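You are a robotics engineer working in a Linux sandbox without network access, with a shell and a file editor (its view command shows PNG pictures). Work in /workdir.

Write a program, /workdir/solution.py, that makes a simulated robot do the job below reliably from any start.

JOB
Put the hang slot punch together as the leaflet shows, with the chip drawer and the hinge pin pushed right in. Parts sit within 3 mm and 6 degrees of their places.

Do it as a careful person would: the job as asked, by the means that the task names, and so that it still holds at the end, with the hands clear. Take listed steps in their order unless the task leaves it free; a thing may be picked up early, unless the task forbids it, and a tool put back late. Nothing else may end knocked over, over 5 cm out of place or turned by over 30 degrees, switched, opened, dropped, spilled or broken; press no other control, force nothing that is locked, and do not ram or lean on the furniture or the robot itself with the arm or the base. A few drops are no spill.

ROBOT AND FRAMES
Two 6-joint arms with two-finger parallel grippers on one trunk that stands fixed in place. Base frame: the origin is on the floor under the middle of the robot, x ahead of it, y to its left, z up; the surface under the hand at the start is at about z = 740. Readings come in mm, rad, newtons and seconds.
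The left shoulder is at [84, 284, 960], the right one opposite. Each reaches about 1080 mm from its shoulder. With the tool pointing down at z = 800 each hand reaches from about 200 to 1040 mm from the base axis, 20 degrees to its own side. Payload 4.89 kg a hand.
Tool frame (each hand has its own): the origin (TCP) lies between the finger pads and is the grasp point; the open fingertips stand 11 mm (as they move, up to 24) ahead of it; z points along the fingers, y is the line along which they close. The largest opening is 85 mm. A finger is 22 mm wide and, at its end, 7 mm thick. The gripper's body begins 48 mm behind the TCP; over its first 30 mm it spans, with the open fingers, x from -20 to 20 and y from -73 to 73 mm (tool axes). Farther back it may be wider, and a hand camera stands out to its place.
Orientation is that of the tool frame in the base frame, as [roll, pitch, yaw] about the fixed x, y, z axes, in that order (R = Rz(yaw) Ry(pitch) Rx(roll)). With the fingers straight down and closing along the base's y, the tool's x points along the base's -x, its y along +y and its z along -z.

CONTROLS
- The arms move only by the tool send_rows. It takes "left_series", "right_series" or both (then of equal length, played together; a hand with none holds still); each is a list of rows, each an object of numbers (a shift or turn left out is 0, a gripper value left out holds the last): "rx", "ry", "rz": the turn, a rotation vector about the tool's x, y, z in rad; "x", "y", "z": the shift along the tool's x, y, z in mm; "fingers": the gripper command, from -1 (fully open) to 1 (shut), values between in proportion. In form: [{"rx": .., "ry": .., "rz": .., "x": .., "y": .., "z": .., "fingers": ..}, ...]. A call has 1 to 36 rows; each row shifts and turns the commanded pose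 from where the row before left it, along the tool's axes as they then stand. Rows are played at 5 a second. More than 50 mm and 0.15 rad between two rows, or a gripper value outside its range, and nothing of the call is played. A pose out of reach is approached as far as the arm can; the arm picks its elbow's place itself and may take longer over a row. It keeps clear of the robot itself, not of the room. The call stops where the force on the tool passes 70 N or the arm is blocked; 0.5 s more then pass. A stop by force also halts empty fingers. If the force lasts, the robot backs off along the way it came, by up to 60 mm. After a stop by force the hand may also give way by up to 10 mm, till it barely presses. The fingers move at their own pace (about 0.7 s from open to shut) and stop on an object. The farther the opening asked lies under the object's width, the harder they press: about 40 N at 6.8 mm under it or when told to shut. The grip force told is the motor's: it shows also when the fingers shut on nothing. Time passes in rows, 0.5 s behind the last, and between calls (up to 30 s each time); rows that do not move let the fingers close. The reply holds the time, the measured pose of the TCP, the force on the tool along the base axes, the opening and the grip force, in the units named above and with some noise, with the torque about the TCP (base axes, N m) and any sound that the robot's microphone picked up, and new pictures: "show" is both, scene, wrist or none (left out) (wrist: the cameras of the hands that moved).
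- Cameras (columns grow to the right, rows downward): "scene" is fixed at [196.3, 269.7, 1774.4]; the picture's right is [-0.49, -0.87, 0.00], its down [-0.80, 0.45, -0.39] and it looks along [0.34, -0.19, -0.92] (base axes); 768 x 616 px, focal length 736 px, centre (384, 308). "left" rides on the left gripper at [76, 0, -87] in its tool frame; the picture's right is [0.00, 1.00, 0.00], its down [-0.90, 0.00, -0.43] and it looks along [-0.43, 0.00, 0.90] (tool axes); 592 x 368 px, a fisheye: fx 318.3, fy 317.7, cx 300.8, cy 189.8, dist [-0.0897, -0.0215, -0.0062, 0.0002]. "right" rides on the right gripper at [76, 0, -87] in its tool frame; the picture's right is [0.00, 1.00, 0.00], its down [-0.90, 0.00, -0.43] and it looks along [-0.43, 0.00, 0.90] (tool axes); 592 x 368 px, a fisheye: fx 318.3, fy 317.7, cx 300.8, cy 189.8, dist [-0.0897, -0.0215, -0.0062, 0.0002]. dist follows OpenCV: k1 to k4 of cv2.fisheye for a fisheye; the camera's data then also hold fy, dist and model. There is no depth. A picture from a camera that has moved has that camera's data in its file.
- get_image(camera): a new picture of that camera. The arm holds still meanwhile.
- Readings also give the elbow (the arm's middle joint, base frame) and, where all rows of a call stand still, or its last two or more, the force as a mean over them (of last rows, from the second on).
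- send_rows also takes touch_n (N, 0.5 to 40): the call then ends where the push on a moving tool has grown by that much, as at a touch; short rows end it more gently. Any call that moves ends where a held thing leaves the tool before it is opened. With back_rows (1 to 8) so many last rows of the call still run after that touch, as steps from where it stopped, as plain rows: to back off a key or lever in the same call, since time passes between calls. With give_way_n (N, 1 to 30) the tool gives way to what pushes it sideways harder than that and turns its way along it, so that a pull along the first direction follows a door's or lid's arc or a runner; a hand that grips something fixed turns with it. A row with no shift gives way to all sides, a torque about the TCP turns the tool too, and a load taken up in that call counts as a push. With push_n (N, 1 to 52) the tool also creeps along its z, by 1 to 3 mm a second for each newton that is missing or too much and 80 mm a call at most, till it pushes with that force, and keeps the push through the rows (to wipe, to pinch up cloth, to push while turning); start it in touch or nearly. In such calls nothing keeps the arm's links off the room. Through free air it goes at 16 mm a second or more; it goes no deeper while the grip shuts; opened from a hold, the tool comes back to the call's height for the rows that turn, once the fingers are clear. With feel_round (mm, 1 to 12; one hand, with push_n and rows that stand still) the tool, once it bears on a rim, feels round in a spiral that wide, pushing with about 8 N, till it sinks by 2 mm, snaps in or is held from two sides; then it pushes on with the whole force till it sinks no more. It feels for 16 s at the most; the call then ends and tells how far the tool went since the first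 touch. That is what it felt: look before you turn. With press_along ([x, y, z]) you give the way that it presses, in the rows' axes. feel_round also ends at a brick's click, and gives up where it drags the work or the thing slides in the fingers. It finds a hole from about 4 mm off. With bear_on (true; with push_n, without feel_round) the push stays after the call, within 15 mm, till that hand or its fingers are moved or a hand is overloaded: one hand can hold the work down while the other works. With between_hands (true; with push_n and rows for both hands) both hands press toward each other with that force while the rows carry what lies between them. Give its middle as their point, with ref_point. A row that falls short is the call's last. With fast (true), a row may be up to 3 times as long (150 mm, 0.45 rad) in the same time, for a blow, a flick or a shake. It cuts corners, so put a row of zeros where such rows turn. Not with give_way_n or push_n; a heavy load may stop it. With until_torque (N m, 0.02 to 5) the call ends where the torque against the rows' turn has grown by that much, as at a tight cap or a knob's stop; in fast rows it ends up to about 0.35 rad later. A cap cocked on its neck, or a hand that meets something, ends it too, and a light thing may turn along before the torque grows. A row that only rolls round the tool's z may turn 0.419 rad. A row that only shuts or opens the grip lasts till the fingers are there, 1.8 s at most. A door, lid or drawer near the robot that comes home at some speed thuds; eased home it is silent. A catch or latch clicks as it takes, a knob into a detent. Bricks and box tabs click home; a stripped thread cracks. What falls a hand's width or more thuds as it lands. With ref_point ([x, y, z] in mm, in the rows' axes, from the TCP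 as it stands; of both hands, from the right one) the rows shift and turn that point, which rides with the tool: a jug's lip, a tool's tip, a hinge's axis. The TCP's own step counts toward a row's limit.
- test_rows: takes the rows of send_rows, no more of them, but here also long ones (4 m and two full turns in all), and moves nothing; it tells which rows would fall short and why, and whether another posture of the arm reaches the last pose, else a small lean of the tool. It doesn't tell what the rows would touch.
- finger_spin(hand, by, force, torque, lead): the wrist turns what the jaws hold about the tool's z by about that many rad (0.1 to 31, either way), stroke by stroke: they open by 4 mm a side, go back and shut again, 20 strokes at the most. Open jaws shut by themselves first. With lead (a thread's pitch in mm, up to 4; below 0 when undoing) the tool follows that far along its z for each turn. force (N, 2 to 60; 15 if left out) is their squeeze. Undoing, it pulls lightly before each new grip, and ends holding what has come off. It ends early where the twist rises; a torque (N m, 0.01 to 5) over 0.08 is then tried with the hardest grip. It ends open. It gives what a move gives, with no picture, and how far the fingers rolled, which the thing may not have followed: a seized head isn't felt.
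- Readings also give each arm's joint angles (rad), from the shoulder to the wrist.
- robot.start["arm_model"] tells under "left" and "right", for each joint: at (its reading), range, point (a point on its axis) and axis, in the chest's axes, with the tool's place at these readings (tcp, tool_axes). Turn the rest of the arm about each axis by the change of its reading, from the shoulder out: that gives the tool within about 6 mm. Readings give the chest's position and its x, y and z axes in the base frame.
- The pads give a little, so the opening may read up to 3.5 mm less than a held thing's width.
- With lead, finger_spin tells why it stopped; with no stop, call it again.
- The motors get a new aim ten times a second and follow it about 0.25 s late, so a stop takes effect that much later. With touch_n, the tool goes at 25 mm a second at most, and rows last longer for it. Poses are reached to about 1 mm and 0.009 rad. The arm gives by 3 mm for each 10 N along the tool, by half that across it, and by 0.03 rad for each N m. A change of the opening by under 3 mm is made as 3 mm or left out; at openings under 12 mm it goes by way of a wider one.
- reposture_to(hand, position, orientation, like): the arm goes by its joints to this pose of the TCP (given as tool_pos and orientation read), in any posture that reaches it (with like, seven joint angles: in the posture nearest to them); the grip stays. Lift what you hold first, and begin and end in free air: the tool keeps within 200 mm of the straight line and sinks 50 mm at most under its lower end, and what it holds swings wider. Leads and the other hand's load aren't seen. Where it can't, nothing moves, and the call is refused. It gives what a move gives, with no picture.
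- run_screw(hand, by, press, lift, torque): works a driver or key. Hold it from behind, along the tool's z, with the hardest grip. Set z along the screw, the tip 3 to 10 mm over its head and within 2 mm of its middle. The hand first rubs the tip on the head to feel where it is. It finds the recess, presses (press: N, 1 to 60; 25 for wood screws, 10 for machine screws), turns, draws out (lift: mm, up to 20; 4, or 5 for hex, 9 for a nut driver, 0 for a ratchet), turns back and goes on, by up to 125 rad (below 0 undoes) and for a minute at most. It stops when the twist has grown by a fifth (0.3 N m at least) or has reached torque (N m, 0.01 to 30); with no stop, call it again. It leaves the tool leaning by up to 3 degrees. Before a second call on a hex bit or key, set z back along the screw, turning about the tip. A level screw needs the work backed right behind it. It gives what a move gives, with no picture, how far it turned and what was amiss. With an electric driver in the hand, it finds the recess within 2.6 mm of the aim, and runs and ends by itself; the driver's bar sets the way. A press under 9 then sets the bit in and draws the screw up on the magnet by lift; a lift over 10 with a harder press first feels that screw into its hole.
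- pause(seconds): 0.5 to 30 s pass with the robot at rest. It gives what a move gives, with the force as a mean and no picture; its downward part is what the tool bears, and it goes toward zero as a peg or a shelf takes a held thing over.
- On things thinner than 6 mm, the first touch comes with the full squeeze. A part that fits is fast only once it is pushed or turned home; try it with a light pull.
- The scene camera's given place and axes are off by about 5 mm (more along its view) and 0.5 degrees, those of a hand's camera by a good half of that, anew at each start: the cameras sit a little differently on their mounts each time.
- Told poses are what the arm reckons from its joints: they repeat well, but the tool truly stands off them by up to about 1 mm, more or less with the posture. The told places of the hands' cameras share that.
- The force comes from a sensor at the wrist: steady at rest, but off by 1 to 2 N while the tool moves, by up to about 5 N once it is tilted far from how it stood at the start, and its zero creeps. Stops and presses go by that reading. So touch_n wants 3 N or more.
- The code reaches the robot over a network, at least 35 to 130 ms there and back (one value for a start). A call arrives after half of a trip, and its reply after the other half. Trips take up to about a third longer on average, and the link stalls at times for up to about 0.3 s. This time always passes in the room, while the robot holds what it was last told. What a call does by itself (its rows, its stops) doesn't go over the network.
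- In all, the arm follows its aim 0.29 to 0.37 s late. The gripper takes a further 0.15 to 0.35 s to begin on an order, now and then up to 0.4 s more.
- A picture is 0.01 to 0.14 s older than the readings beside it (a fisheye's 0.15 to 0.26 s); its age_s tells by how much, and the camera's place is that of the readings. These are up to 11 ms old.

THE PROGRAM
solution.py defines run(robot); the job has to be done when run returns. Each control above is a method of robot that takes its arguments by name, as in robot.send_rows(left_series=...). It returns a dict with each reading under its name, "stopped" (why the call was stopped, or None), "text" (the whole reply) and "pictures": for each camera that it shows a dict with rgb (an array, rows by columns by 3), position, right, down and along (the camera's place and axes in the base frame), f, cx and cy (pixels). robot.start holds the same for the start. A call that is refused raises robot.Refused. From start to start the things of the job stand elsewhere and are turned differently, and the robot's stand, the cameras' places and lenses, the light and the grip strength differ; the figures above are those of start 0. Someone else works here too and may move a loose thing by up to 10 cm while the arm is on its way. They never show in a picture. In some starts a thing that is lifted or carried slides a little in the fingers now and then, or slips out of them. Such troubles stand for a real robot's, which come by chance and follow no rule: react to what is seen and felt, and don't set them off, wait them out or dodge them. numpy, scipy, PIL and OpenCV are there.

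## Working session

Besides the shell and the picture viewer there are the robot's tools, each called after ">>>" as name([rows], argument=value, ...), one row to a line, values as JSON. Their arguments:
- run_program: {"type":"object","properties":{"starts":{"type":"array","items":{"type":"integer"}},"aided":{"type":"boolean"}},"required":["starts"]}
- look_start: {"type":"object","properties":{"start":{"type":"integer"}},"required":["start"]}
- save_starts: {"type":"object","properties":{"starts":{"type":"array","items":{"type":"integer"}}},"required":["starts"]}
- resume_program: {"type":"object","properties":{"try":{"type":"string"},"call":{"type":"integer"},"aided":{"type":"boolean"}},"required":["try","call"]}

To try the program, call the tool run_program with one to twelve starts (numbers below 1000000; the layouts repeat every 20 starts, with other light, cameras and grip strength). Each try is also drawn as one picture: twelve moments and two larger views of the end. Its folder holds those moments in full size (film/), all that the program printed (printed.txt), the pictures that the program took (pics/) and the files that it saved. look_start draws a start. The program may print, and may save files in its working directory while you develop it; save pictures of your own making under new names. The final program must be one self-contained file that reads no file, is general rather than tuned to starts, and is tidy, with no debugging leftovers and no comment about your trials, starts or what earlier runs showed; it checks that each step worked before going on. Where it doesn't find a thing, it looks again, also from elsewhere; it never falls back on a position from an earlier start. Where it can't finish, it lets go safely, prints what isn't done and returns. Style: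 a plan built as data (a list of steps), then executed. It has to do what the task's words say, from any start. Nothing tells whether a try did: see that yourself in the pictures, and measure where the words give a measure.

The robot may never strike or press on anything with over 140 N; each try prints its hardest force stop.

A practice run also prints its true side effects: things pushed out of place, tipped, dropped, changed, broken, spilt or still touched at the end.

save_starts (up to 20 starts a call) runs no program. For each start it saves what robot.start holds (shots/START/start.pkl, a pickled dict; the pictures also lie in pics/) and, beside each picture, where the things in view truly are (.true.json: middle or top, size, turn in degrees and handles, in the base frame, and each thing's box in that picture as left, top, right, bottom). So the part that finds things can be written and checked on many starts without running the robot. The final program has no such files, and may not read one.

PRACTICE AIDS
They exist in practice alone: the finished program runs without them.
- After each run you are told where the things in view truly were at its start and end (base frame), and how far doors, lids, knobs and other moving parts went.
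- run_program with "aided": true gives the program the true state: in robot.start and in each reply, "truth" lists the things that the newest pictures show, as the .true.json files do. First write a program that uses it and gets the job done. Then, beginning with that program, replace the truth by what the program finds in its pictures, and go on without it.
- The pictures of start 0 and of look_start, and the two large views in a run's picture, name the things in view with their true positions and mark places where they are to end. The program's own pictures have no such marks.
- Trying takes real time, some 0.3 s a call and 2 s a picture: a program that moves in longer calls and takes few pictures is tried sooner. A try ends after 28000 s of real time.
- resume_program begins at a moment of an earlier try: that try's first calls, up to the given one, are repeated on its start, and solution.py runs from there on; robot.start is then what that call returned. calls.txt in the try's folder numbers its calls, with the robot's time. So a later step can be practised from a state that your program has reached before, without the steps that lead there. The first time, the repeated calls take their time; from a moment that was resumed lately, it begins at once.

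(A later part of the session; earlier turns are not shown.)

```bash
cd /workdir; cat src/p7_search.py
```

```text
# ------------------------------------------------------------------------------ finding parts

CELL = 2.0              # of the maps in which parts stand out from mat and table
ROUGH_SLACK = (20, 20, 0.7, 0.04, 0.04, 0.3)
WIRE_SPARKLE = 0.03     # bare wire sparkles at least this much
SURE_FIT = 0.5          # a close look that scores this much has found the part
IN_PLACE = 0.45         # and this much for a part in the body, which hides much of it
CLOSE_YAWS = ((-50, 50), (-75, 15), (-15, 75))
SWEEPS = (              # wide views of each half of the table: x and y on the mat, the hand's yaw and lean
    ((-90, 30, 0, 15), (0, 60, 90, 15), (0, 230, 90, 15), (0, 400, 90, 15)),
    ((-60, 90, 0, 15), (80, 110, 0, 5), (80, 350, 0, 5), (-70, 370, 0, 15)))


class Search:
    """Looks for one part in given views, among the things that are known."""

    def __init__(self, bench, part, views):
        self.bench, self.part, self.views = bench, part, views
        self.known = bench.known(but=part)
        self.fixed = [bench.room] + [thing for thing in self.known if thing not in bench.loose()]

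    @cached_property
    def novelties(self):
        return [view.novelty(self.known) for view in self.views]

    def proposals(self, spot, spread):
        """Poses near the spot: on the mat or the table, or on what stands there."""
        bench, shape, floors = self.bench, self.part.shape, set()
        for thing in (bench.room, *self.known):
            for corners in (apply(thing.world, solid) for solid in thing.shape.solids):
                if norm(spot[:2] - spot[:2].clip(corners.min(0)[:2], corners.max(0)[:2])) < 0.7 * shape.radius:
                    floors.add(round(corners[:, 2].max()))
        deep_on_mat = (abs(apply(inv(bench.mat.T), spot)[:2]) < MAT_HALF - 0.5 * shape.radius).all()
        floors = [z for z in floors if bench.floor - (3 if deep_on_mat else 9) < z < bench.floor + TRAVEL_HEIGHT]
        guesses = [guess for z in floors for guess in
                   propose(shape, self.part.stances, self.views, self.novelties, np.r_[spot[:2], z], spread)]
        return [replace(guess, score=guess.score * self.plausible(guess.T, 4))
                for guess in sorted(guesses, key=lambda g: -g.score)[:90]]

    def plausible(self, T, tolerance):
        """1 if the part rests on something at pose T; less the more it floats, or sinks into something."""
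        shape = self.part.shape
        points = apply(T, np.vstack([shape.points[::3], shape.corners]))
        floats = min(thing.distances(points).min() for thing in (self.bench.room, *self.known))
        sinks = max(max(-thing.distances(points).min(), (shape.cores - thing.distances(apply(T, shape.middles))).max())
                    for thing in self.fixed)
        return max(0.3, 1 - 0.12 * max(0, floats - tolerance, sinks - tolerance))

    @cached_property
    def sparkles(self):
        return [view.sparkle(self.bench.upstanding(but=self.part)) for view in self.views]

    def rating(self):
        """How well all the views bear out the part where a fit has just left it."""
        part = self.part
        score = (part.score + part.scores.min()) / 2 / part.kind.clarity
        if part.kind.sparkle:
            least = min(cv2.mean(sparkle, cv2.erode(view.silhouette([part]), np.ones((2, 2), np.uint8)))[0]
                        for view, sparkle in zip(self.views, self.sparkles))
            score *= min(1, least / part.kind.sparkle)
        return score

    def fitted(self, guess, slack, scatter=0):
        """The guess after a fit, which leaves the part at that pose. With `scatter`, poses round it are tried too."""
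        part, slack = self.part, np.minimum(self.part.kind.slack, slack)
        for view in self.views:
            view.shake.T = view.shake.prior
        part.lay(guess.T, slack)
        if scatter:
            spans = np.minimum(slack, scatter * np.array([*[0.3 * part.shape.radius] * 2, 9, 0.15, 0.15, 0.1]))
            refit(part, part.parent, spans, self.views, self.known)
        else:
            fit([part], self.views, (7, 5) + FINE if part.shape.radius > 20 else FINE, self.known)
        return Guess(self.rating() * self.plausible(part.world, 2) - 0.03 * guess.unusual, part.world, guess.unusual)

    def best_of(self, guesses, slack, rounds):
        """Fits the guesses, searches round the best few in rounds (how many, how widely), and keeps the very best."""
        guesses = [self.fitted(guess, slack) for guess in guesses]
        for keep, scatter in rounds:
            guesses += [self.fitted(guess, slack, scatter)
                        for guess in best_guesses(guesses, keep) if guess.score > 0.5 * GOOD_FIT]
        return self.fitted(best_guesses(guesses, 1)[0], slack)

    def glint(self, spot, spread):
        """The middle of the patch near the spot that sparkles from all sides."""
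        grid, total = lattice(spot, (spread, spread), 1), 1
        for view, sparkle in zip(self.views, self.sparkles):
            total *= view.sample(blur(np.minimum(sparkle, self.part.kind.sparkle), 7), view.project(grid))
        return grid[peaks(total, 1, -1, 1)[0]]

    def near(self, spot, spread, hints=()):
        """Leaves the part at the pose near the spot that fits best."""
        count = len(self.part.stances)
        guesses = best_guesses(self.proposals(spot, spread), 4 + count) + [Guess(0, T) for T in hints]
        if self.part.kind.tint is None:
            guesses += self.proposals(self.glint(spot, spread), 1)
        best = self.best_of(guesses, np.inf, ((2 + count // 3, 1), (3, 0.35)))
        middle = self.part.centre
        end_for_end = replace(best, T=placed(turn(Z, 180), middle, middle) @ best.T)
        return self.best_of([best, end_for_end], np.inf, ((2, 0.35),))

    def on_track(self, places):
        """Leaves the part where it fits best at these places of its way into the body."""
        part, body, guesses = self.part, self.bench.body, []
        frames = free_frames([body], self.views)
        fresh = [frame.T for frame in frames]
        for T, play in places:
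            for frame, was in zip(frames, fresh):
                frame.T = was
            part.put(T, play, body)
            score = fit([part, body], self.views, (5,) + FINE, self.known)
            guesses.append((score - 0.06 * (T is not part.track[0][0]), part.T, [frame.T for frame in frames]))
        score, T, poses = max(guesses, key=lambda guess: guess[0])
        print('  track', part.name, np.round([g[0] for g in guesses], 2), to_twist(inv(part.track[0][0]) @ T).round(3))  # debug
        for frame, best in zip(frames, poses):
            frame.T = best
        part.put(T, None, body)
        return Guess(score / part.kind.clarity, part.world)


class Survey:
    """Wide views of the table, in which the parts that are not known stand out."""

    def __init__(self, bench, views):
        self.bench, self.views, self.known = bench, views, bench.known()
        self.grid = lattice(apply(bench.mat.T, (0, 0, 0)), (188, 590), CELL)

    @cached_property
    def charts(self):
        beyond = (abs(apply(inv(self.bench.mat.T), self.grid)[..., :2]) - MAT_HALF).max(-1)
        return [Chart(view, self.grid, (beyond < -4, beyond > 7), self.known) for view in self.views]

    def guesses(self, part):
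        """Poses that the part may have, the best first. Places where it was looked for in vain count less."""
        found = self.patches(part) if part.kind.tint else self.glints(part)
        for guess in found:
            guess.score *= 0.7 ** sum(norm((apply(guess.T, part.shape.centre) - spot)[:2]) < 12 for spot in part.not_at)
        return best_guesses(found, 5)

    def glints(self, part):
        """Where something sparkles from every side."""
        total, count = 0, 0
        for view in self.views:
            pixels = view.project(self.grid + part.shape.centre)
            seen = view.inside(pixels, 0.8) & (view.sample(view.covered(self.known), pixels) == 0)
            total += seen * np.log(view.sample(blur(view.sparkle(self.bench.upstanding()), 2), pixels).clip(1e-4))
            count += seen
        sparkle = (count > 0) * np.exp(total / np.maximum(count, 1))
        return [Guess(GOOD_FIT * sparkle[place] / WIRE_SPARKLE, shift(self.grid[place]))
                for place in peaks(sparkle, 8, WIRE_SPARKLE / 2, part.shape.radius)]

    def patches(self, part):
        """Where something of the part's size and tint stands out, with the part fitted to it."""
        kind, radius, grid, found = part.kind, part.shape.radius, self.grid, []
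        seen = sum(chart.seen for chart in self.charts)
        share = sum(chart.odd * np.exp(-((chart.tint - kind.tint) ** 2).sum(2) / 0.07 ** 2)
                    * (chart.busy if kind.slight else 1) for chart in self.charts) / np.maximum(seen, 1)
        sigma, spread = (2.2, radius + 2) if kind.slight else (radius / CELL / 2.3, 10 + 0.35 * radius)
        blobs = blobness(np.float32(share), sigma)
        for place in peaks(blobs, 8 if kind.slight else 4, 0.2 * blobs.max() + 0.002, 2.5 * sigma):
            spot = grid[place]
            views = sorted(self.views, key=lambda view: angle(spot - view.world[:3, 3], view.world[:3, 2]))
            search = Search(self.bench, part, [view for view in views if view.shows(spot)][:2] or views[:1])
            guesses = best_guesses(search.proposals(spot, spread), 5)
            guess = search.best_of(guesses, ROUGH_SLACK, () if kind.slight else ((2, 1),))
            inner = np.vstack([(solid + 2 * solid.mean(0)) / 3 for solid in part.shape.solids])
            i, j = np.round((apply(guess.T, inner) - grid[0, 0])[:, :2] / CELL).astype(int).T
            under = j.clip(0, len(grid) - 1), i.clip(0, len(grid[0]) - 1)
            cover = share[under].sum() / max(1, (seen[under] > 0).sum())
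            print('      ', part.name, spot.round(), round(float(blobs[place]), 3), apply(guess.T, part.shape.centre).round(), round(guess.score, 2), 'cover', round(float(cover), 2))  # debug
            found.append(replace(guess, score=guess.score * min(1, 0.5 + 1.5 * cover)))
        part.put(None)
        return found


class Finder:
    """Takes the cameras round to find things: roughly in wide views, then exactly in close ones."""

    def __init__(self, bench):
        self.bench = bench

    # ---- mat and body

    @staticmethod
    def overview(picture, height):
        """The scene camera's picture laid out on a level grid of 4 mm: the grid, and the logs of its colours."""
        view, grid = View(picture, Frame(LEVEL)), lattice((500, 50, height), (400, 700), 4)
        pixels = view.project(grid)
        return grid, *np.moveaxis(np.log(view.sample(view.soft, pixels).clip(0) + 8), -1, 0) * view.inside(pixels)

    def place_mat(self, picture):
        """Places the mat roughly: it is a cool oblong on the warm table."""
        grid, red, _, blue = self.overview(picture, self.bench.floor)
        usual_warmth = np.percentile((red - blue)[red > 0], (15, 85))
        warmth = np.float32((red > 0) * ((red - blue).clip(*usual_warmth) - usual_warmth.mean()))
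        size = np.int32(MAT_HALF / 2) + 1
        inner, outer = (cv2.boxFilter(warmth, -1, tuple(s.tolist()), normalize=False) for s in (size, size + 10))
        contrast = (outer - inner) / ((size + 10).prod() - size.prod()) - inner / size.prod()
        margin = np.s_[size[1] // 2:-size[1] // 2, size[0] // 2:-size[0] // 2]
        self.bench.mat.T = shift(grid[margin][peaks(contrast[margin], 1, -np.inf, 1)[0]])

    def scene(self):
        """A picture from above, with both arms drawn back."""
        for arm in self.bench.arms:
            self.bench.park(arm)
        return self.bench.robot.get_image(camera='scene')['pictures']['scene']

    def find_body(self):
        """Looks for the body from above, where it is the green thing on the mat, and then more closely."""
        bench, body, inside = self.bench, self.bench.body, [part for part in self.bench.parts if part.fitted]
        grid, red, green, blue = self.overview(self.scene(), bench.floor + 30)
        on_mat = (abs(grid - bench.mat.T[:3, 3])[..., :2] < MAT_HALF).all(-1)
        greenness = np.minimum(*(green - other - np.median((green - other)[on_mat]) for other in (red, blue)))
        spot = grid[peaks(blur(np.float32(on_mat * greenness.clip(0, 0.25) ** 2), 8), 1, -1, 1)[0]] - 30 * Z
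        for arm, yaw in ((bench.left, 0), (bench.right, 45), (bench.left, -45)):
            bench.level_body(shift(spot))
            bench.park(bench.other(arm))
            view = bench.look(arm, spot, yaw, 10, 290)
            guesses = best_guesses(propose(body.shape, body.stances, [view], [view.novelty(())], spot, 80), 6)
            for guess in guesses:
                body.put(guess.T, (20, 20, 8, 0.02, 0.02, 0.3))
                guess.score, guess.T = refit(body, body, (8, 8, 4, 0, 0, 0.12), [view], inside), body.T
            best = max(guesses, key=lambda guess: guess.score)
            bench.level_body(best.T)
            print('body', spot, to_twist(body.T).round(3), [round(g.score, 2) for g in guesses])  # debug
            if best.score > 1.2 * SURE_FIT:
                bench.body_known = True
                return
        raise Trouble('the body is not to be seen')

    def fit_mat(self, views):
        """Fits the mat where it is thought to be, or else round the body, which stands on it."""
        bench, mat = self.bench, self.bench.mat
        was, mat.slack = mat.T, (20, 20, 0.3, 0.001, 0.001, 0.02)
        for mat.prior, span in ((was, 30), (shift(bench.body.T[:3, 3]), 60)):
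            refit(mat, mat, (span, span, 0, 0, 0, 0.01), views, bench.known())
            print('mat', to_twist(mat.T).round(3), mat.scores.round(2), round(mat.score, 2))  # debug
            if mat.score > 0.75 * GOOD_FIT:
                return
        mat.T = was
        raise Trouble('the mat is not to be made out')

    # ---- loose parts

    def survey(self, sweep):
        """Looks over the whole table and finds the loose parts anew; gives the views."""
        bench, views = self.bench, []
        for arm in bench.arms[::-1]:
            bench.park(bench.other(arm))
            views += [bench.look(arm, apply(bench.mat.T, (x, arm.side * y, 0)), -arm.side * yaw, lean, 310)
                      for x, y, yaw, lean in sweep]
        self.fit_mat(views)
        self.assign([part for part in bench.parts if not part.fitted], views)
        return views

    def assign(self, parts, views):
        """Gives each part the place that suits it best, the large parts first and the clearest first."""
        for part in parts:
            part.put(None)
        for kinds in ((DRAWER, DIE, GUIDE, HEAD, LEVER), (PIN,), (SPRING,)):
            survey, group = Survey(self.bench, views), [part for part in parts if part.kind in kinds]
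            guesses = {kind: survey.guesses(part) for kind, part in {part.kind: part for part in group}.items()}
            pairs = [(guess, part) for part in group for guess in guesses[part.kind]]
            for guess, part in sorted(pairs, key=lambda pair: -pair[0].score):
                print('   ', part.name, apply(guess.T, part.shape.centre).round(), round(guess.score, 2), 'taken' if self.taken(part, guess.T) else '') if guess.score > 0.3 else 0  # debug
                if part.T is None and guess.score > 0.75 * GOOD_FIT and not self.taken(part, guess.T):
                    part.lay(guess.T)

    def taken(self, part, T):
        """Whether another loose part lies where this one would at pose T."""
        return any(other.distances(apply(T, part.shape.middles)).min() < 3 for other in self.bench.loose(but=part)
                   if part.kind.slight or not other.kind.slight)

    def likely(self, part, views):
        """Where the part seems to be in wide views: scores and spots, the best first."""
        part.put(None)
        guesses = Survey(self.bench, views).guesses(part)
        print('   likely', [(apply(g.T, part.shape.centre).round().tolist(), round(float(g.score), 2)) for g in guesses])  # debug
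        return [(guess.score, apply(guess.T, part.shape.centre)) for guess in guesses
                if guess.score > 0.5 * GOOD_FIT and not self.taken(part, guess.T)]

    def spots(self, part):
        """Where to look for the part: where it was, round about there, and then wherever it seems to be."""
        bench = self.bench
        if part.T is not None:
            part.last_seen = part.centre
            yield part.last_seen
        if part.last_seen is not None:
            spot = np.r_[part.last_seen[:2], bench.floor]
            arm = bench.nearer(spot)
            bench.park(bench.other(arm))
            likely = self.likely(part, [bench.look(arm, spot, yaw, 10, 310) for yaw in (45, -45)])[:3]
            yield from (place for score, place in likely if score > GOOD_FIT)
            if bench.body.distances([spot + 10 * Z])[0] < 50:
                yield apply(bench.body.T @ part.track[0][0], part.shape.centre)
            yield from (place for score, place in likely[:2] if score < GOOD_FIT)
        part.stances = part.kind.stances
        for sweep in SWEEPS[::-1]:
            yield from (place for _, place in self.likely(part, self.survey(sweep))[:3])
            yield from apply(bench.body.T, [(-32, 0, 25), (45, 0, 55), (5, 35, 25), (5, -35, 25)])

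    def locate(self, part, arm=None):
        """Finds the part's exact pose; gives the arm that looked and its views."""
        bench = self.bench
        for count, spot in enumerate(self.spots(part)):
            looker = arm or bench.nearer(spot)
            bench.park(bench.other(looker))
            views = []
            for yaw in CLOSE_YAWS[part.looks % len(CLOSE_YAWS)]:
                views.append(bench.look(looker, spot, yaw, -5, 180, past=[bench.body], unlike=views))
            part.looks += 1
            score = self.best_pose(part, views, spot)
            print('found', part.name, part.centre.round(1), part.world[2, :3].round(3), round(heading(part.world)), part.scores.round(2), round(score, 2))  # debug
            if score > max(GOOD_FIT, SURE_FIT - 0.015 * count) and not self.taken(part, part.world):
                self.check_neighbours(part, views)
                return looker, views
            part.put(None)
            part.not_at.append(spot)
        raise Trouble(f'the {part.name} is not to be seen')

    def best_pose(self, part, views, spot):
        """Leaves the part at the pose near the spot that fits best, and gives its score."""
        body, search = self.bench.body, Search(self.bench, part, views)
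        places = [(T, play) for T, play in part.track if norm(apply(body.T @ T, part.shape.centre) - spot) < 45]
        entered = Guess(-1, LEVEL)
        if places:
            part.put(None)
            self.bench.track_body(views)
            entered = search.on_track(places)
        free = search.near(spot, 22)
        if entered.score < max(IN_PLACE, free.score - 0.17):
            return free.score
        part.lay(entered.T, (1, 1, 1, 0.01, 0.01, 0.01))
        return 1

    def check_neighbours(self, part, views):
        """Makes sure of the loose parts that lie where the fingers may want to go."""
        shakes = [view.shake.T for view in views]
        for other in self.bench.loose(but=part):
            was, spot = other.world, other.centre
            if part.distances(apply(was, other.shape.points)).min() < 35 and all(view.shows(spot) for view in views):
                score = Search(self.bench, other, views).near(spot, 12, [was]).score
                print('   neighbour', other.name, spot.round(1), other.centre.round(1), round(score, 2))  # debug
                if score < 0.7 * GOOD_FIT:
                    other.lose(spot)
                elif score < 1.2 * GOOD_FIT or self.taken(other, other.world):
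                    other.lay(was)
        for view, shake in zip(views, shakes):
            view.shake.T = shake
```

```bash
cd /workdir; cat src/p8_skills.py
```

```text
# ------------------------------------------------------------------------------ handling parts

HOVER = 42.0            # how far short of a part the open fingers wait
PUSH = 34.0             # how far a part is pushed that cannot be gripped where it lies
STEEPEST = 58           # the most that a hand leans from straight down


class Handling:
    """Picks one part up, and sets it down at a free place in the stance in which it is best picked up."""

    def __init__(self, bench, finder, part):
        self.bench, self.finder, self.part = bench, finder, part
        self.arm, self.grasp, self.closed, self.failed = None, None, False, []

    @property
    def holding(self):
        return self.closed and abs(self.arm.opening - self.grasp.hold.width + 1) < 3.5

    @property
    def in_hand(self):
        return self.part.parent.T @ self.part.T

    def check_hold(self):
        if not self.holding:
            raise Trouble(f'the {self.part.name} has slipped out of the fingers')

    def tilt_cost(self, hold, tool):
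        """The cost of a grip for setting the part down: how far the hand would have to lean."""
        lean = angle(tool[:3, 2], -self.part.kind.stances[0].pose[2, :3])
        return hold.cost / 3 + lean / 6 + 2 * max(0, lean - 45)

    def picks(self, grip_cost):
        """Every way to take the part as it lies, the cheapest first: cost, hold, tool on the part and in the world."""
        options, lying = [], self.part.world @ np.array(self.part.kind.twins)
        for hold, tool in self.part.kind.grips:
            picks = lying @ tool
            leans = np.degrees(np.arccos(-picks[:, 2, 2].clip(-1, 1)))
            rolls = np.degrees(np.arcsin(picks[:, 2, 1].clip(-1, 1)))
            costs = grip_cost(hold, tool) + (leans ** 2 + rolls ** 2) / 90 + 3 * (1 + picks[:, 0, 0])
            options += [(costs[i], hold, tool, picks[i])
                        for i in np.flatnonzero((leans < STEEPEST) & (abs(rolls) < 35) & (costs < np.inf))]
        return sorted(options, key=lambda option: option[0])

    def variants(self, arm, hold, tool, pick, near, budget):
        """The grasps about one pick that have room for the fingers and cost under `budget` more, the cheapest first."""
        bench, found = self.bench, []
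        for aside in (0, -4, 4, -8, 8):
            for shy in np.arange(0, 4.3, 0.6):
                move = shift((aside, 0, -shy))
                cost = 3 * abs(aside) + 6 * shy + 60 * (shy > max(0, hold.depth - 0.5))
                if cost < budget and bench.clearance(pick @ move, hold.width, [bench.room, *near]) > 0.9:
                    break
            else:
                continue
            if bench.clearance(pick @ move, hold.width + 5, [self.part]) < 1.6:
                continue
            firm = not (self.part.kind.flat and shy > 1.5 and abs(pick[2, 1]) > 0.07)
            for gap, narrowness in ((10, 0), (7, 2), (4, 14)):
                grasp = Grasp(arm, pick @ move, inv(tool @ move), hold, hold.width + 2 * gap, firm)
                room = min(bench.clearance(grasp.pick @ shift(-back * Z), grasp.opening, near)
                           for back in (0, 14, 28, HOVER))
                if room > 0.7:
                    found.append((cost + narrowness + 8 * max(0, 8 - room) + 100 * (not firm), grasp))
                if room > 8:
                    break
        return sorted((option for option in found if option[0] < budget), key=lambda option: option[0])

    def choose_grasp(self, arm, grip_cost, suits=lambda grasp: True):
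        """The cheapest grasp that the arm reaches, that has room for the fingers and that suits; or None."""
        bench, best, least = self.bench, None, np.inf
        near = [t for t in bench.known(but=self.part) if t is bench.mat or t.distances([self.part.centre])[0] < 220]
        for cost, hold, tool, pick in self.picks(grip_cost):
            if cost >= least:
                break
            cost += sum(80 / (1 + (apart(pick, other, 25) / 8) ** 2) for other in self.failed)
            if cost < least and all(arm.reaches(pick @ shift(-back * Z), bench.room) for back in (0, HOVER)):
                more, grasp = next((option for option in self.variants(arm, hold, tool, pick, near, least - cost)
                                    if suits(option[1])), (0, None))
                if grasp and bench.gets_to(arm, grasp.opening, grasp.pick @ shift(-HOVER * Z), grasp.pick):
                    best, least = grasp, cost + more
        print('   grasp cost', round(least, 1))  # debug
        return best

    def take(self, grasp, views):
        """Goes to the part, looks once more, and grips it."""
        bench, part, arm, before = self.bench, self.part, grasp.arm, self.part.world
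        self.arm = arm
        self.failed.append(grasp.pick)
        bench.park(bench.other(arm))
        bench.travel(arm, grasp.pick @ shift(-HOVER * Z), opening=grasp.opening)
        fit([part], views + [bench.picture(arm, shake=None)], (5,) + FINE, bench.known())
        pick = part.world @ inv(before) @ grasp.pick
        print('pick', arm.name, pick[:3, 3].round(1), np.round(lean_and_yaw(pick)[0], 2), round(lean_and_yaw(pick)[1]), grasp.hold.point, grasp.opening, 'moved', (pick - grasp.pick)[:3, 3].round(1), part.scores.round(2))  # debug
        if part.scores.min() < 0.75 * GOOD_FIT * part.kind.clarity:
            raise Trouble(f'the {part.name} has moved')
        self.grasp = grasp
        if arm.move(pick @ shift(-6 * Z), pace=5, touch_n=8) and arm.move(pick, pace=2, touch_n=8):
            arm.settle(pick, (0, 0, 0))
        elif norm((arm.tool - pick)[:3, 3]) < 2.5:
            arm.go(shift(0.5 * Z) @ arm.aim)
        else:
            raise Trouble(f'the fingers met something by the {part.name}')
        self.close_on(pick)
        miss = to_twist(inv(arm.tool) @ pick) * (1, 0, 1, 0, 1, 0)
        print('grip', arm.opening, arm.readings[arm.name + '_grip_force'], arm.force, miss.round(3))  # debug
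        if abs(arm.opening - grasp.hold.width + 1) > 3.5:
            raise Trouble(f'the fingers missed the {part.name}')
        self.closed = True
        self.failed.pop()
        contact = shift(apply(grasp.in_hand, grasp.hold.point))
        part.put(inv(contact) @ grasp.in_hand, None, Frame(from_twist(miss) @ contact, part.kind.slip, arm.hand))

    def close_on(self, pick):
        """Shuts the fingers. For a flat part, they first feel their way down to what it lies on."""
        bench, arm, width = self.bench, self.arm, self.grasp.hold.width
        if self.part.kind.flat and bench.clearance(pick, width, [bench.room, *bench.known(but=self.part)]) < 2.5:
            arm.grip(width + 6)
            arm.move(pick @ shift(4.5 * Z), pace=0.5, touch_n=4)
            print('felt down', to_twist(inv(pick) @ arm.tool)[:3].round(1), arm.opening, arm.force, arm.readings['stopped'])  # debug
        arm.grip(width - 10 if self.part.kind.flat else 0)

    def let_go(self):
        """Opens the fingers and draws them back."""
        arm, opening = self.arm, self.grasp.opening
        if arm.opening < opening - 2:
            arm.grip(min(opening, arm.opening + 11) if self.holding else opening)
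        self.grasp, self.closed = None, False
        arm.go(arm.aim @ shift(-HOVER * Z), pace=12)

    def set_down(self):
        bench, arm, part, in_hand = self.bench, self.arm, self.part, self.in_hand
        spot, up, options = bench.free_spot(arm, part), in_hand[:3, :3] @ part.kind.stances[0].pose[2, :3], []
        points = np.vstack([apply(in_hand, part.shape.corners), gripper_shape(round(arm.opening)).skin])
        for yaw, axis, lean in itertools.product(range(-180, 180, 30), (X, Y), range(-54, 55, 3)):
            R = turn(Z, yaw) @ DOWN @ turn(axis, lean)
            tool = placed(R, apply(in_hand, part.shape.centre), spot)
            tool[2, 3] += spot[2] - apply(tool, points)[:, 2].min()
            drop = apply(tool @ in_hand, part.shape.corners)[:, 2].min() - spot[2]
            options.append((angle(R[:3, :3] @ up, Z) + 4 * drop + abs(yaw) / 60, tool))
        for _, tool in sorted(options, key=lambda option: option[0]):
            if (bench.clearance(tool, self.grasp.opening, bench.known(but=part)) > 6
                    and all(arm.reaches(tool @ shift(-back * Z), bench.room) for back in (0, HOVER))
                    and bench.gets_to(arm, arm.opening + 11, tool, tool @ shift(-HOVER * Z))):
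                print('set down', part.name, spot, round(_, 1))  # debug
                bench.travel(arm, shift(6 * Z) @ tool, part)
                arm.move(shift(-2 * Z) @ tool, pace=1, touch_n=4)
                break
        else:
            raise Trouble(f'there is no place for the {part.name}')
        self.check_hold()
        part.lay(part.world)
        if angle(arm.tool[:3, :3] @ up, Z) > 20:
            part.lose(part.centre)
        part.stances = part.kind.stances
        self.let_go()

    def move_aside(self, looker, views):
        """Moves the part, just located, to a free place. False if the fingers cannot get at it."""
        grasp = self.choose_grasp(looker, self.tilt_cost) or self.choose_grasp(self.bench.other(looker), self.tilt_cost)
        if grasp:
            self.take(grasp, views)
            self.set_down()
        return bool(grasp)

    def pushes(self):
        """The ways to push the part along with one fingertip: merit, the tool's first pose and its last."""
        bench, part, tip = self.bench, self.part, (0, WIDEST / 2 + 6, fingertip(WIDEST))
        points, things = apply(part.world, part.shape.points), [bench.room, *bench.upstanding(but=part)]
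        for course in heading(bench.body.T) + np.arange(0, 360, 30):
            ahead, across = turn(Z, course)[:3, :2].T
            gaps = [min(thing.distances(points + s * ahead + 2 * Z).min() for thing in things)
                    for s in np.linspace(0, PUSH, 9)]
            if min(gaps) < -0.7:
                continue
            behind = part.centre + (((points - part.centre) @ ahead).min() - FINGER_HALF_WIDTH - 2) * ahead
            for yaw, aside, up in itertools.product((0, 90, 180, 270), (0, -1.5, 1.5, -3, 3), (-3, 0, 3)):
                first = placed(turn(Z, course + yaw) @ DOWN, tip, behind + aside * across + up * Z)
                moves = [*np.outer((0, 15, 30, HOVER), Z), *np.outer(np.linspace(7, PUSH, 5), ahead)]
                if all(bench.clearance(shift(move) @ first, WIDEST, things) > 0.8 for move in moves):
                    yield min(gaps[-1], 6) - abs(aside) - up, first, shift(PUSH * ahead) @ first

    def push_free(self):
        """Pushes the part out of a place where the fingers cannot close on it. False if there is no way to."""
        bench = self.bench
        for (_, first, last), arm in itertools.product(sorted(self.pushes(), key=lambda push: -push[0]), bench.arms):
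            above = shift(HOVER * Z) @ first
            if all(arm.reaches(T, bench.room) for T in (first, last)) and bench.gets_to(arm, WIDEST, above, first):
                print('push', arm.name, round(_, 1), first[:3, 3].round(1), last[:3, 3].round(1), round(lean_and_yaw(first)[1]))  # debug
                bench.travel(arm, above, opening=WIDEST)
                if arm.move(first, pace=3, touch_n=5):
                    arm.move(last, pace=2, touch_n=6)
                print('pushed', arm.tool[:3, 3].round(1), arm.readings['stopped'])  # debug
                arm.go(shift(HOVER * Z) @ arm.aim, pace=8)
                self.part.lose(self.part.centre + (arm.aim - above)[:3, 3])
                return True
        return False

    def recover(self):
        """Leaves the part lying free and the hand clear of it."""
        if self.grasp is None:
            return
        if self.holding:
            with suppress(Trouble):
                return self.set_down()
        if self.holding:
            with suppress(Trouble):
                self.arm.move(shift((self.bench.floor - self.arm.aim[2, 3]) * Z) @ self.arm.aim, pace=3, touch_n=5)
        if self.closed:
            self.part.lose(self.part.centre)
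        self.part.stances = self.part.kind.stances
        with suppress(Trouble):
            self.let_go()


# ------------------------------------------------------------------------------ fitting parts

CAUGHT, FIRM_PUSH = 5.0, 26.0       # N
WATCHER_SLACK = (1.5, 1.5, 1.5, 0.003, 0.003, 0.003)
LOOSE_PLAY = (5, 5, 5, 0.1, 0.1, 0.1)


class Fitting(Handling):
    """One step: a hand fetches the part and brings it to its seat while the other hand watches."""
    way = None          # in the body's frame: the direction in which the part goes in,
    camera_side = None  # the side from which the hand's own camera sees that best,
    lean = 0            # and how far the hand leans back from the body
    watch_yaw = 0

    def __init__(self, bench, finder, step, part):
        super().__init__(bench, finder, part)
        self.step, self.body, self.helping, self.viewpoint = step, bench.body, None, None
        self.done, self.failures = False, 0
        self.drawn_back = False     # it has caught and been drawn back, which may have disturbed the parts under it

    @property
    def watcher(self):
        return self.bench.other(self.arm)

    def before_seat(self, gap, nudge=(0, 0, 0)):
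        """The part's pose in the world when it still has `gap` to go."""
        return self.body.T @ shift(nudge - gap * self.way) @ self.step.seat

    def offset(self):
        """How the part stands to its seat: the way still to go, the shift across that way, and the turn (rad)."""
        seat = self.before_seat(0)
        twist = to_twist(inv(seat) @ self.part.like(seat))
        return -twist[:3] @ self.way, norm(cross(twist[:3], self.way)), norm(twist[3:])

    def within(self, gap):
        """Whether the part is in line with its seat and no farther than `gap` from it."""
        along, across, turned = self.offset()
        return -3 < along < gap and across < 2.4 and turned < max(0.085, 1.7 / self.part.shape.radius)

    # ---- fetching

    def grip_cost(self, hold, tool):
        off = angle(tool[:3, 2], apply(turn(X, self.lean), -Z))
        return hold.cost + off ** 2 / 45 + 40 * (tool[:3, 0] @ self.camera_side < 0) if off < 52 else np.inf

    def finger_room(self, grasp, gap):
        bench, tool = self.bench, self.before_seat(gap) @ inv(grasp.in_hand)
        return bench.clearance(tool, grasp.hold.width + 10, [bench.room, *bench.known(but=self.part)])

    def suits(self, grasp):
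        """Whether the part can go in while it is held so."""
        return (grasp.firm and self.finger_room(grasp, self.step.enough - 0.5) > 0.3
                and grasp.arm.reaches(self.before_seat(self.step.start) @ inv(grasp.in_hand), self.bench.room))

    def move_other(self, other, points, room):
        """Moves another part aside, if a close look shows it within `room` of these points."""
        self.helping, sighting = Handling(self.bench, self.finder, other), self.finder.locate(other)
        if other.distances(points).min() < room and not self.helping.move_aside(*sighting):
            raise Trouble(f'the {other.name} is in the way')

    def fetch(self):
        """Takes the part so that it can go in, first moving it or its neighbour if need be. False if it is in."""
        bench, part = self.bench, self.part
        for _ in range(4):
            self.arm, views = self.finder.locate(part, self.only_arm)
            if self.within(self.step.enough if self.only_arm else self.flush):
                return False
            for arm in (self.arm,) if self.only_arm else (self.arm, self.watcher):
                grasp = self.choose_grasp(arm, self.grip_cost, self.suits)
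                if grasp:
                    self.take(grasp, views)
                    return True
            if not self.move_aside(self.arm, views):
                points = apply(part.world, part.shape.points)
                gaps = {other: other.distances(points).min() for other in bench.loose(but=part)}
                if min(gaps.values(), default=np.inf) < 30 and self.failures % 2 == 0:
                    self.move_other(min(gaps, key=gaps.get), points, 30)
                elif not self.push_free():
                    break
        raise Trouble(f'the fingers cannot get at the {part.name}')

    def recover(self):
        if self.helping:
            self.helping.recover()
        super().recover()

    # ---- going in

    def two_views(self):
        """What both hands see of the body, which is followed in these views."""
        bench = self.bench
        bench.face(self.watcher, apply(self.body.T, self.step.focus),
                   heading(self.body.T) - self.watcher.side * self.watch_yaw, -28, 220)
        views = [bench.picture(self.arm, shake=None), bench.picture(self.watcher, WATCHER_SLACK)]
        bench.track_body(views)
        return views

    def measure(self):
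        """Measures the held part and the body together."""
        self.check_hold()
        part, contact, known = self.part, self.part.parent, self.bench.known()
        views, contact.prior = self.two_views(), contact.T
        was = contact.T  # debug
        if contact.slack:
            refit(part, contact, np.multiply(contact.slack, (1.5, 0, 1.5, 0, 1, 0)), views, known)
            fit([part, self.body], views, FINE, known)
        print('  measure', part.scores.round(2), 'slip', to_twist(inv(was) @ contact.T).round(3), 'body', self.body.scores.round(2), to_twist(self.body.T).round(3))  # debug

    def line_up(self, nudge):
        """Brings the held part in line with its seat, looking again after every large correction."""
        arm = self.arm
        for _ in range(4):
            self.measure()
            held = replace(self.grasp, in_hand=self.in_hand)
            if norm(to_twist(inv(self.grasp.in_hand) @ held.in_hand)[3:]) > 0.2 and not self.suits(held):
                raise Trouble(f'the {self.part.name} has turned in the fingers')
            ready = self.before_seat(self.step.start, nudge)
            off = to_twist(inv(self.part.world) @ ready)
            arm.settle(ready @ inv(self.in_hand), apply(self.in_hand, self.step.lead), self.body.T[:3, :3] @ self.way)
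            print('  off', off.round(3), 'left', to_twist(inv(ready) @ self.part.world).round(3))  # debug
            if norm(off * np.r_[1 - abs(self.way), 60, 60, 60]) < 3:
                return

    def advance(self, stages):
        """Moves the held part in by stages (gap, pace, force) till a touch; gives the gap that is left."""
        arm, way, unloaded = self.arm, self.body.T[:3, :3] @ self.way, self.arm.force
        for gap, pace, force in stages:
            free = arm.move(shift((self.offset()[0] - gap) * way) @ arm.aim, pace=pace, touch_n=force)
            print('  gap', round(self.offset()[0], 1), 'force', arm.force, self.watcher.force, 'free' if free else 'STOP')  # debug
            if not free or (unloaded - arm.force) @ way > CAUGHT:
                break
        self.check_hold()
        return self.offset()[0]

    def insert(self):
        """Lines the part up and moves it in; where it catches, it is drawn back and tried a little aside."""
        step, arm = self.step, self.arm
        if not self.within(step.start):
            self.bench.travel(arm, self.before_seat(step.start + 4, 4 * Z) @ inv(self.in_hand), self.part)
        for nudge in step.nudges:
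            self.line_up(np.array(nudge))
            ready = arm.aim
            if self.go_in() < step.enough:
                self.part.put(inv(self.body.T) @ self.part.world, None, self.body)
                self.part.fitted = True
                return self.let_go()
            self.drawn_back = True
            self.come_back(ready)
        raise Trouble(f'the {self.part.name} does not go in')

    def come_back(self, ready):
        self.arm.go(ready, pace=4)

    def inspect(self):
        """Looks at the part, let go, from two sides, and makes sure that it sits in its place."""
        part = self.part
        score = Search(self.bench, part, self.two_views()).on_track(part.track[:6]).score
        print('  inspect', part.name, round(score, 2), part.scores.round(2), np.round(self.offset(), 3), self.body.scores.round(2), to_twist(self.body.T).round(3))  # debug
        if score < IN_PLACE or not self.within(self.flush):
            part.lay(part.world)
            part.stances = part.kind.stances
            raise Trouble(f'the {part.name} does not sit in its place')

    def attempt(self):
        if not self.bench.body_known:
            self.finder.find_body()
        if self.helping and self.helping.part.T is None:
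            self.finder.locate(self.helping.part)
        self.clear_way()
        fetched = self.fetch()
        if fetched:
            self.insert()
        seen_in_place = not fetched and self.within(self.flush)
        self.press_home()
        if seen_in_place:
            self.part.put(self.step.seat, None, self.body)
        else:
            self.inspect()
        self.viewpoint = inv(self.body.T) @ self.arm.aim
        self.done, self.drawn_back, self.part.fitted = True, False, True

    def check_again(self):
        """Makes sure that the part is still in its place. If it is not, the step has to be done again."""
        self.bench.park(self.watcher)
        self.bench.travel(self.arm, self.body.T @ self.viewpoint)
        self.done, self.drawn_back = False, True
        self.inspect()
        self.done, self.drawn_back = True, False


class LowerIn(Fitting):
    """Sets a part down on the posts."""
    way, camera_side, watch_yaw, flush, only_arm = -Z, -X, 75, 2.5, None

    @staticmethod
    def play(gap):
        """How much the part may shift and tilt when it is let go `gap` before its seat."""
        return LOOSE_PLAY

    def grip_cost(self, hold, tool):
        """Held far from its middle, a part might swing down and catch the body as it is carried over."""
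        return super().grip_cost(hold, tool) if norm((hold.point - self.part.shape.centre)[:2]) < 20 else np.inf

    def clear_way(self):
        """From above, nothing is in the way."""

    def go_in(self):
        return self.advance([(self.step.start - 8, 1.0, self.step.touch), (-2, 2.2, 7)])

    def press_home(self):
        """Its weight keeps it down."""


class RockIn(LowerIn):
    """Sets a part down between the cheeks: one edge dips in first and is drawn up to its cheek, the other follows."""
    flush = 1.0

    def go_in(self):
        arm, (along, across) = self.arm, self.body.T[:3, :2].T
        ready, weight = arm.aim, arm.force[2]
        edge = apply(self.part.world, self.step.lead)
        dip = edge[2] - self.bench.floor - CHEEK_TOP + 2.9

        def rocked(roll, aside, down):
            return shift(aside * across - down * Z) @ placed(turn(along, roll), edge, edge) @ ready

        entered = (arm.move(rocked(6, 2.4, 0), rocked(6, 2.4, dip), pace=1.5, touch_n=self.step.touch)
                   and arm.move(rocked(6, -1.6, dip), pace=1.5)
                   and arm.move(rocked(0, -1.6, dip), rocked(0, -0.4, dip + 4), pace=1, touch_n=self.step.touch))
        print('  rock', entered, round(self.offset()[0], 1), arm.force, weight, arm.readings['stopped'])  # debug
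        return self.advance([(-2, 2.2, 7)]) if entered and arm.force[2] < weight + 2.7 else self.offset()[0]


class SlideIn(Fitting):
    """Slides a part in from the right and presses it home, while the left hand backs the body."""
    way, camera_side, lean, watch_yaw, flush = Y, Y, 12, 45, 1.2

    @staticmethod
    def play(gap):
        """The deeper the part is in, the less it can shift and tilt."""
        return np.minimum(np.multiply((0.4, 4, 0.4, 0.002, 0.002, 0.002), 1 + (gap / 14) ** 2), LOOSE_PLAY)

    @property
    def only_arm(self):
        return self.bench.right

    def pusher(self, gap):
        """The right hand's pose as its shut fingers touch the end of the part, `gap` before the seat."""
        x, _, z = self.step.focus
        butt = self.step.seat[1, 3] + self.part.shape.corners[:, 1].min() - gap
        return self.body.T @ placed(turn(X, 15) @ turn(Z, 90) @ DOWN, (-FINGER_HALF_WIDTH, 0, fingertip(0)),
                                    (x, butt, z))

    def backer(self, gap):
        """The left hand's pose with its fingertips `gap` from the body's far side, in line with the push."""
        x, _, z = self.step.focus
        return self.body.T @ placed(turn(X, -22) @ turn(Z, -90) @ DOWN, (-FINGER_HALF_WIDTH, 0, fingertip(10)),
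                                    (x, BODY_SIDE + gap, max(z, 15)))

    def suits(self, grasp):
        backer, tool = Frame(self.backer(0), shape=gripper_shape(10)), self.before_seat(7) @ inv(grasp.in_hand)
        return super().suits(grasp) and all(
            self.bench.clearance(tool @ shift(-back * Z), grasp.opening, [backer]) > 12 for back in (0, HOVER))

    def clear_way(self):
        """Moves other parts out of the lane in which the part and the fingers will go.

        The more often the step has failed, the less it trusts what it knows of their places."""
        bench, gaps = self.bench, np.arange(0, self.step.start + 10, 8)
        lane = np.vstack([apply(self.before_seat(gap), self.part.shape.points[::2]) for gap in gaps]
                         + [apply(self.pusher(gap - 10), gripper_shape(34).skin) for gap in gaps]
                         + [apply(self.backer(gap), gripper_shape(10).skin) for gap in (0, 15)])
        for other in bench.parts:
            if other is not self.part and not other.fitted:
                gap = 100 if other.T is None else other.distances(lane).min()
                print('   lane', other.name, round(gap)) if gap < 30 else 0  # debug
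                if gap < 11 + 45 * self.failures:
                    self.move_other(other, lane, 5)

    def back_body(self):
        if apart(self.watcher.aim, self.backer(0.7), 50) > 6:
            self.bench.travel(self.watcher, self.backer(12), opening=10)
            self.watcher.move(self.backer(0.7), pace=2.5, touch_n=6)

    def unback_body(self):
        self.watcher.go(shift(15 * self.body.T[:3, 1]) @ self.watcher.aim, pace=5)

    def go_in(self):
        step = self.step
        roomy = (gap for gap in np.arange(7, step.enough, 2) if self.finger_room(self.grasp, gap) > 2)
        short = next(roomy, step.enough - 2)
        self.back_body()
        return self.advance([(step.start - 9, 3, step.touch), (step.start - 17, 1.0, step.touch), (short, 2.2, 16)])

    def come_back(self, ready):
        super().come_back(ready)
        self.unback_body()

    def press_home(self):
        """Pushes the part's end with the shut fingers. The push grows and fades slowly, so that nothing is jolted."""
        bench, arm, gap, way = self.bench, self.arm, max(0, self.offset()[0]), self.body.T[:3, 1]
        arm.go(shift(-(gap + 18) * way) @ arm.aim)
        self.back_body()
        bench.travel(arm, self.pusher(gap + 16), opening=0)
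        unloaded = arm.force
        arm.move(self.pusher(gap + 4), pace=4, touch_n=15)
        for overshoot in range(6, 30, 3):
            free = arm.move(self.pusher(-overshoot), pace=1.2, touch_n=FIRM_PUSH)
            print('  push', overshoot, ((arm.tool - self.pusher(0))[:3, 3] @ way).round(1), (arm.force - unloaded).round(1), self.watcher.force, self.watcher.tool[:3, 3], arm.readings['stopped'])  # debug
            if not free or (unloaded - arm.force) @ way > FIRM_PUSH:
                break
        arm.go(self.pusher(gap + 16), pace=1.5)
        self.unback_body()
        self.part.put(self.step.seat, None, self.body)
        self.part.fitted = True
        bench.face(arm, apply(self.body.T, self.step.focus), heading(self.body.T) + 40, -5, 200)
```

```bash
cd /workdir; cat src/p5_parts.py src/p9_plan.py
```

```text
# ------------------------------------------------------------------------------------- parts

LEVEL = np.eye(4)


@dataclass(frozen=True, eq=False)
class Hold:
    """Where the fingers take a part: they close along `across` and reach `depth` past `point`."""
    point: tuple
    across: np.ndarray
    width: float
    depth: float
    cost: float = 0.0


@dataclass(frozen=True, eq=False)
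class Stance:
    """A way for a part to lie, and the turns in which to look for it so."""
    pose: np.ndarray
    unusual: bool = False
    yaws: range = range(0, 360, 10)


def usual(*turns):
    return tuple(Stance(turn(axis, degrees)) for axis, degrees in turns)


def tumbled(*turns):
    return tuple(Stance(turn(axis, degrees), True) for axis, degrees in turns)


@dataclass(frozen=True, eq=False)
class Kind:
    name: str
    shape: Shape
    stances: tuple                  # the ways it may lie, the best one to be picked up from first
    holds: tuple = ()
    tint: tuple = (0, 0)            # red and blue over green, against the mat; None for bare wire
    sparkle: float = 0.0            # the least that it sparkles in a close view, if it is bare metal
    twins: tuple = (LEVEL,)         # moves that bring it onto itself
    slack: tuple = (20, 20, 20, 0.3, 0.3, 0.3)      # how freely a fit may move it where it lies (base axes)
    slip: tuple = (4, 0.7, 4, 0.01, 0.15, 0.01)     # and in the fingers (tool axes); None if they hide it
    clarity: float = 1.0            # how much of its outline shows against the mat, compared with a plain part's

    @property
    def slight(self):
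        """Whether it is so small or thin that any clutter may look like it."""
        return self.sparkle > 0

    @property
    def flat(self):
        """Whether it is so low that the fingers get little of it when it lies on the mat."""
        return np.ptp(self.shape.corners[:, 2]) < 5

    @cached_property
    def grips(self):
        """Every hold with every tool pose, in the part's frame, that takes it there."""
        grips = []
        for hold, flip, lean in itertools.product(self.holds, (1, -1), range(0, 360, 6)):
            y, z = flip * hold.across, apply(turn(hold.across, lean) @ swing(Y, hold.across), -Z)
            tcp = hold.point + z * (hold.depth - fingertip(hold.width))
            grips.append((hold, pose(np.transpose([cross(y, z), y, z]), tcp)))
        return grips


BODY = Kind('slot punch body', body_shape(), usual((Y, 0)))
DRAWER = Kind(
    'chip drawer', drawer_shape(), usual((Y, 0)) + tumbled((Y, 180), (Y, 90), (Y, -90), (X, 15), (X, -15)),
    (Hold((0, -82.3, 9), X, 21.8, 6.5), Hold((0, -55, 6), X, 37, 3.5, 30), Hold((0, -35, 6), X, 37, 3.5, 45),
     Hold((0, -78, 9), Z, 15.4, 8, 45)), (0.17, 0))
DIE = Kind(
    'die plate', plate_shape(-40, 3.8), usual((Y, 0)) + tumbled((Y, 22), (Y, -22), (X, 22), (X, -22)),
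    (Hold((-13, 0, 2), Y, 57, 3.5), Hold((-24, 0, 2), Y, 57, 3.5, 15), Hold((-2, 0, 2), Y, 57, 3.5, 15),
     Hold((-13, 0, 2), X, 54, 3.5, 45)), (0.015, 0))
GUIDE = Kind(
    'guide block', plate_shape(-32.1, 9.9, step=2),
    usual((Y, 0)) + tumbled((Y, 180), (Y, 90), (Y, -90), (X, 90), (X, -90), (Y, 22), (Y, -22), (X, 22), (X, -22)),
    (Hold((-9, 0, 5), Y, 57, 3.5), Hold((-19, 0, 5), Y, 57, 3.5, 15), Hold((1, 0, 5), Y, 57, 3.5, 15),
     Hold((-9, 0, 6), X, 46.1, 3.5, 45)), (0.03, -0.03))
SPRING = Kind(
    'return spring', spring_shape(), (Stance(LEVEL, yaws=range(1)), Stance(turn(Y, 90), yaws=range(0, 180, 15))),
    (Hold((0, 0, 9), Y, 11.6, 4.5), Hold((0, 0, 7.8), Z, 15.6, 3, 45)), None, 0.024,
    tuple(placed(turn(Z, spin) @ turn(Y, over), 7.8 * Z, 7.8 * Z) for spin in range(0, 360, 15) for over in (0, 180)),
    slack=(20, 20, 0.5, 0.002, 0.002, 0.3), slip=None, clarity=0.72)
HEAD = Kind(
    'punch head', head_shape(), usual((Y, 0), (Y, 33)) + tumbled((Y, 180), (Y, -84), (X, 65), (X, -65)),
    (Hold((-7, 0, 4), Y, 57, 6), Hold((-16, 0, 4), Y, 57, 6, 12), Hold((3, 0, 4), Y, 57, 6, 12),
     Hold((-4, 0, 4), X, 48.5, 6, 45)), (0.12, -0.25))
LEVER = Kind(
    'slot punch lever', lever_shape(), usual((Y, -8)) + tumbled((Y, 180), (X, 90), (X, -90), (Y, 14), (Y, -30)),
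    (Hold((-33, 0, 8), Y, 56, 6.5), Hold((-45, 0, 8), Y, 56, 6.5, 10), Hold((-57, 0, 8), Y, 56, 6.5, 25),
     Hold((-70, 0, 8), Y, 56, 6.5, 45), Hold((-42, 0, 9), Z, 11.7, 0.5, 45)), (0.07, -0.12))
PIN = Kind(
    'hinge pin', pin_shape(), (Stance(turn(X, -3), yaws=range(0, 360, 4)),) + tumbled((X, 14), (X, -20)),
    (Hold((0, -10, 0), X, 13.6, 5), Hold((0, -16, 0), X, 13.6, 5, 12), Hold((0, 14, 0), X, 4.8, 3, 45)),
    (0.05, -0.05), 0.01, tuple(turn(Y, spin) for spin in range(0, 360, 8)))

BODY_SLACK = (10, 10, 0.7, 0.003, 0.003, 0.2)


class Part(Frame):
    """A part and what is known of its pose.

    `track` holds its poses on the way into the body, the seat first, each with the play that it has there."""

    def __init__(self, kind, track=()):
        super().__init__(None, shape=kind.shape)
        self.kind, self.name, self.track = kind, kind.name, track
        self.stances = [stance for stance in kind.stances if not stance.unusual]
        self.last_seen, self.not_at, self.looks, self.fitted = None, [], 0, False

    def put(self, T, slack=None, parent=None):
        self.T, self.prior, self.slack, self.parent = T, T, slack, parent

    def lay(self, T, slack=None):
        """Puts it at T in the world, on a frame in its middle that has the base's axes."""
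        middle = shift(apply(T, self.shape.centre))
        self.put(inv(middle) @ T, None, Frame(middle, slack))
        self.fitted = False

    def lose(self, near):
        """It may have fallen, so it may lie any way up."""
        self.put(None)
        self.last_seen, self.not_at, self.stances, self.fitted = near, [], self.kind.stances, False

    def like(self, T):
        """Its pose, or that twin of it which is nearest to T."""
        return min((self.world @ twin for twin in self.kind.twins), key=lambda own: apart(own, T, 30))


@dataclass(frozen=True, eq=False)
class Grasp:
    arm: Arm
    pick: np.ndarray            # the tool's pose in the world
    in_hand: np.ndarray         # the part's pose in the tool frame
    hold: Hold
    opening: float
    firm: bool


# ---------------------------------------------------------------------------------- the plan

@dataclass(frozen=True, eq=False)
class Step:
    """One picture of the leaflet. Poses and points are in the body's frame."""
    kind: Kind
    skill: type
    seat: np.ndarray
    start: float                # the part is lined up this far before its seat
    enough: float               # it is safely in once it is this near its seat
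    focus: tuple                # where it goes in
    nudges: tuple               # where it is tried, one place after the other
    touch: float = 7.0          # the force (N) that tells that it has caught on its way in
    lead: tuple = (0, 0, 0)     # the point of the part that goes in first, in the part's frame

    @property
    def track(self):
        return [(shift(-gap * self.skill.way) @ self.seat, self.skill.play(gap)) for gap in range(0, self.start, 4)]


def nudges(*shifts, lift=0.0):
    """Twice where it is measured to be, then to either side by each of the shifts."""
    return tuple(lift * Z + way for way in (0, 0, *(sign * way for way in shifts for sign in (1, -1))))


PLAN = [
    Step(DRAWER, SlideIn, shift((-20.1, 29.4, 1.5)), 80, 58, (-20.1, -48, 10), nudges(1.2 * X, Z, lift=0.8), 10),
    Step(DIE, LowerIn, shift((POST_X, 0, 20)), 41, 4.5, (-5, 0, 45), nudges(X, Y)),
    Step(GUIDE, LowerIn, shift((POST_X, 0, 24)), 37, 3, (-5, 0, 45), nudges(X, Y)),
    Step(SPRING, LowerIn, shift((POST_X, -POST_Y, 34)), 27, 13, (POST_X, -POST_Y, 50), nudges(1.8 * X)[1:], 4.5),
    Step(SPRING, LowerIn, shift((POST_X, POST_Y, 34)), 27, 13, (POST_X, POST_Y, 50), nudges(1.8 * X)[1:], 4.5),
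    Step(HEAD, LowerIn, shift((POST_X, 0, 50)), 12, 2.2, (-5, 0, 50), nudges(X, Y)),
    Step(LEVER, RockIn, shift((45, 0, 60)), 24, 1.8, (15, 0, 60), nudges(X, 1.5 * Y), 4, (0, -28, -9.6)),
    Step(PIN, SlideIn, shift((45, -BODY_SIDE, 60)), 88, 50, (45, -48, 60), nudges(1.6 * Z, 1.2 * X), 10, (0, 76, 0)),
]
ATTEMPTS = 7


def persist(name, action, attempts=3):
    """Tries an action till it works; False if it never does."""
    for _ in range(attempts):
        print('==', name)  # debug
        try:
            action()
            return True
        except Trouble as trouble:
            print(f'{name}: {trouble}')
    return False


def prepare(bench, finder):
    """Finds mat and body, tunes the hand cameras on the body, and looks the loose parts over."""
    finder.place_mat(bench.robot.start['pictures']['scene'])
    finder.find_body()
    for arm in bench.arms:
        bench.park(bench.other(arm))
        bench.calibrate(arm)
    finder.survey(SWEEPS[0])


def clear_hands(bench):
    for arm in bench.arms:
        persist(f'clearing the {arm.name} hand', lambda: bench.park(arm))


def assemble(fittings):
    """Carries out the first step that is open, again and again, till none is or that one has failed too often."""
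    while True:
        earlier = list(itertools.takewhile(lambda fitting: fitting.done, fittings))
        if len(earlier) == len(fittings) or fittings[len(earlier)].failures == ATTEMPTS:
            return
        fitting = fittings[len(earlier)]
        print('==', fitting.part.name)  # debug
        try:
            if fitting.drawn_back:
                for under in earlier:
                    if under.part.kind is earlier[-1].part.kind:
                        under.check_again()
                fitting.drawn_back = False
            fitting.attempt()
        except Trouble as trouble:
            print(f'{fitting.part.name}: {trouble}')
            fitting.failures += 1
            fitting.recover()
            clear_hands(fitting.bench)


def look_over(fittings):
    """Pressing the pin home may ease the drawer out, and the other way round. They are looked at in turn."""
    drawer, pin = fittings[0], fittings[-1]
    for fitting in (drawer, pin, drawer):
        if not (drawer.done and pin.done) or persist(f'last look at the {fitting.part.name}', fitting.check_again, 1):
            return
        assemble(fittings)


def run(robot):
    bench = Bench(robot, [Part(step.kind, step.track) for step in PLAN])
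    finder = Finder(bench)
    fittings = [step.skill(bench, finder, step, part) for step, part in zip(PLAN, bench.parts)]
    if persist('looking round', lambda: prepare(bench, finder)):
        assemble(fittings)
        look_over(fittings)
    clear_hands(bench)
    not_done = [fitting.part.name for fitting in fittings if not fitting.done]
    print('Not done: ' + ', '.join(not_done) if not_done else 'The punch is put together.')
```

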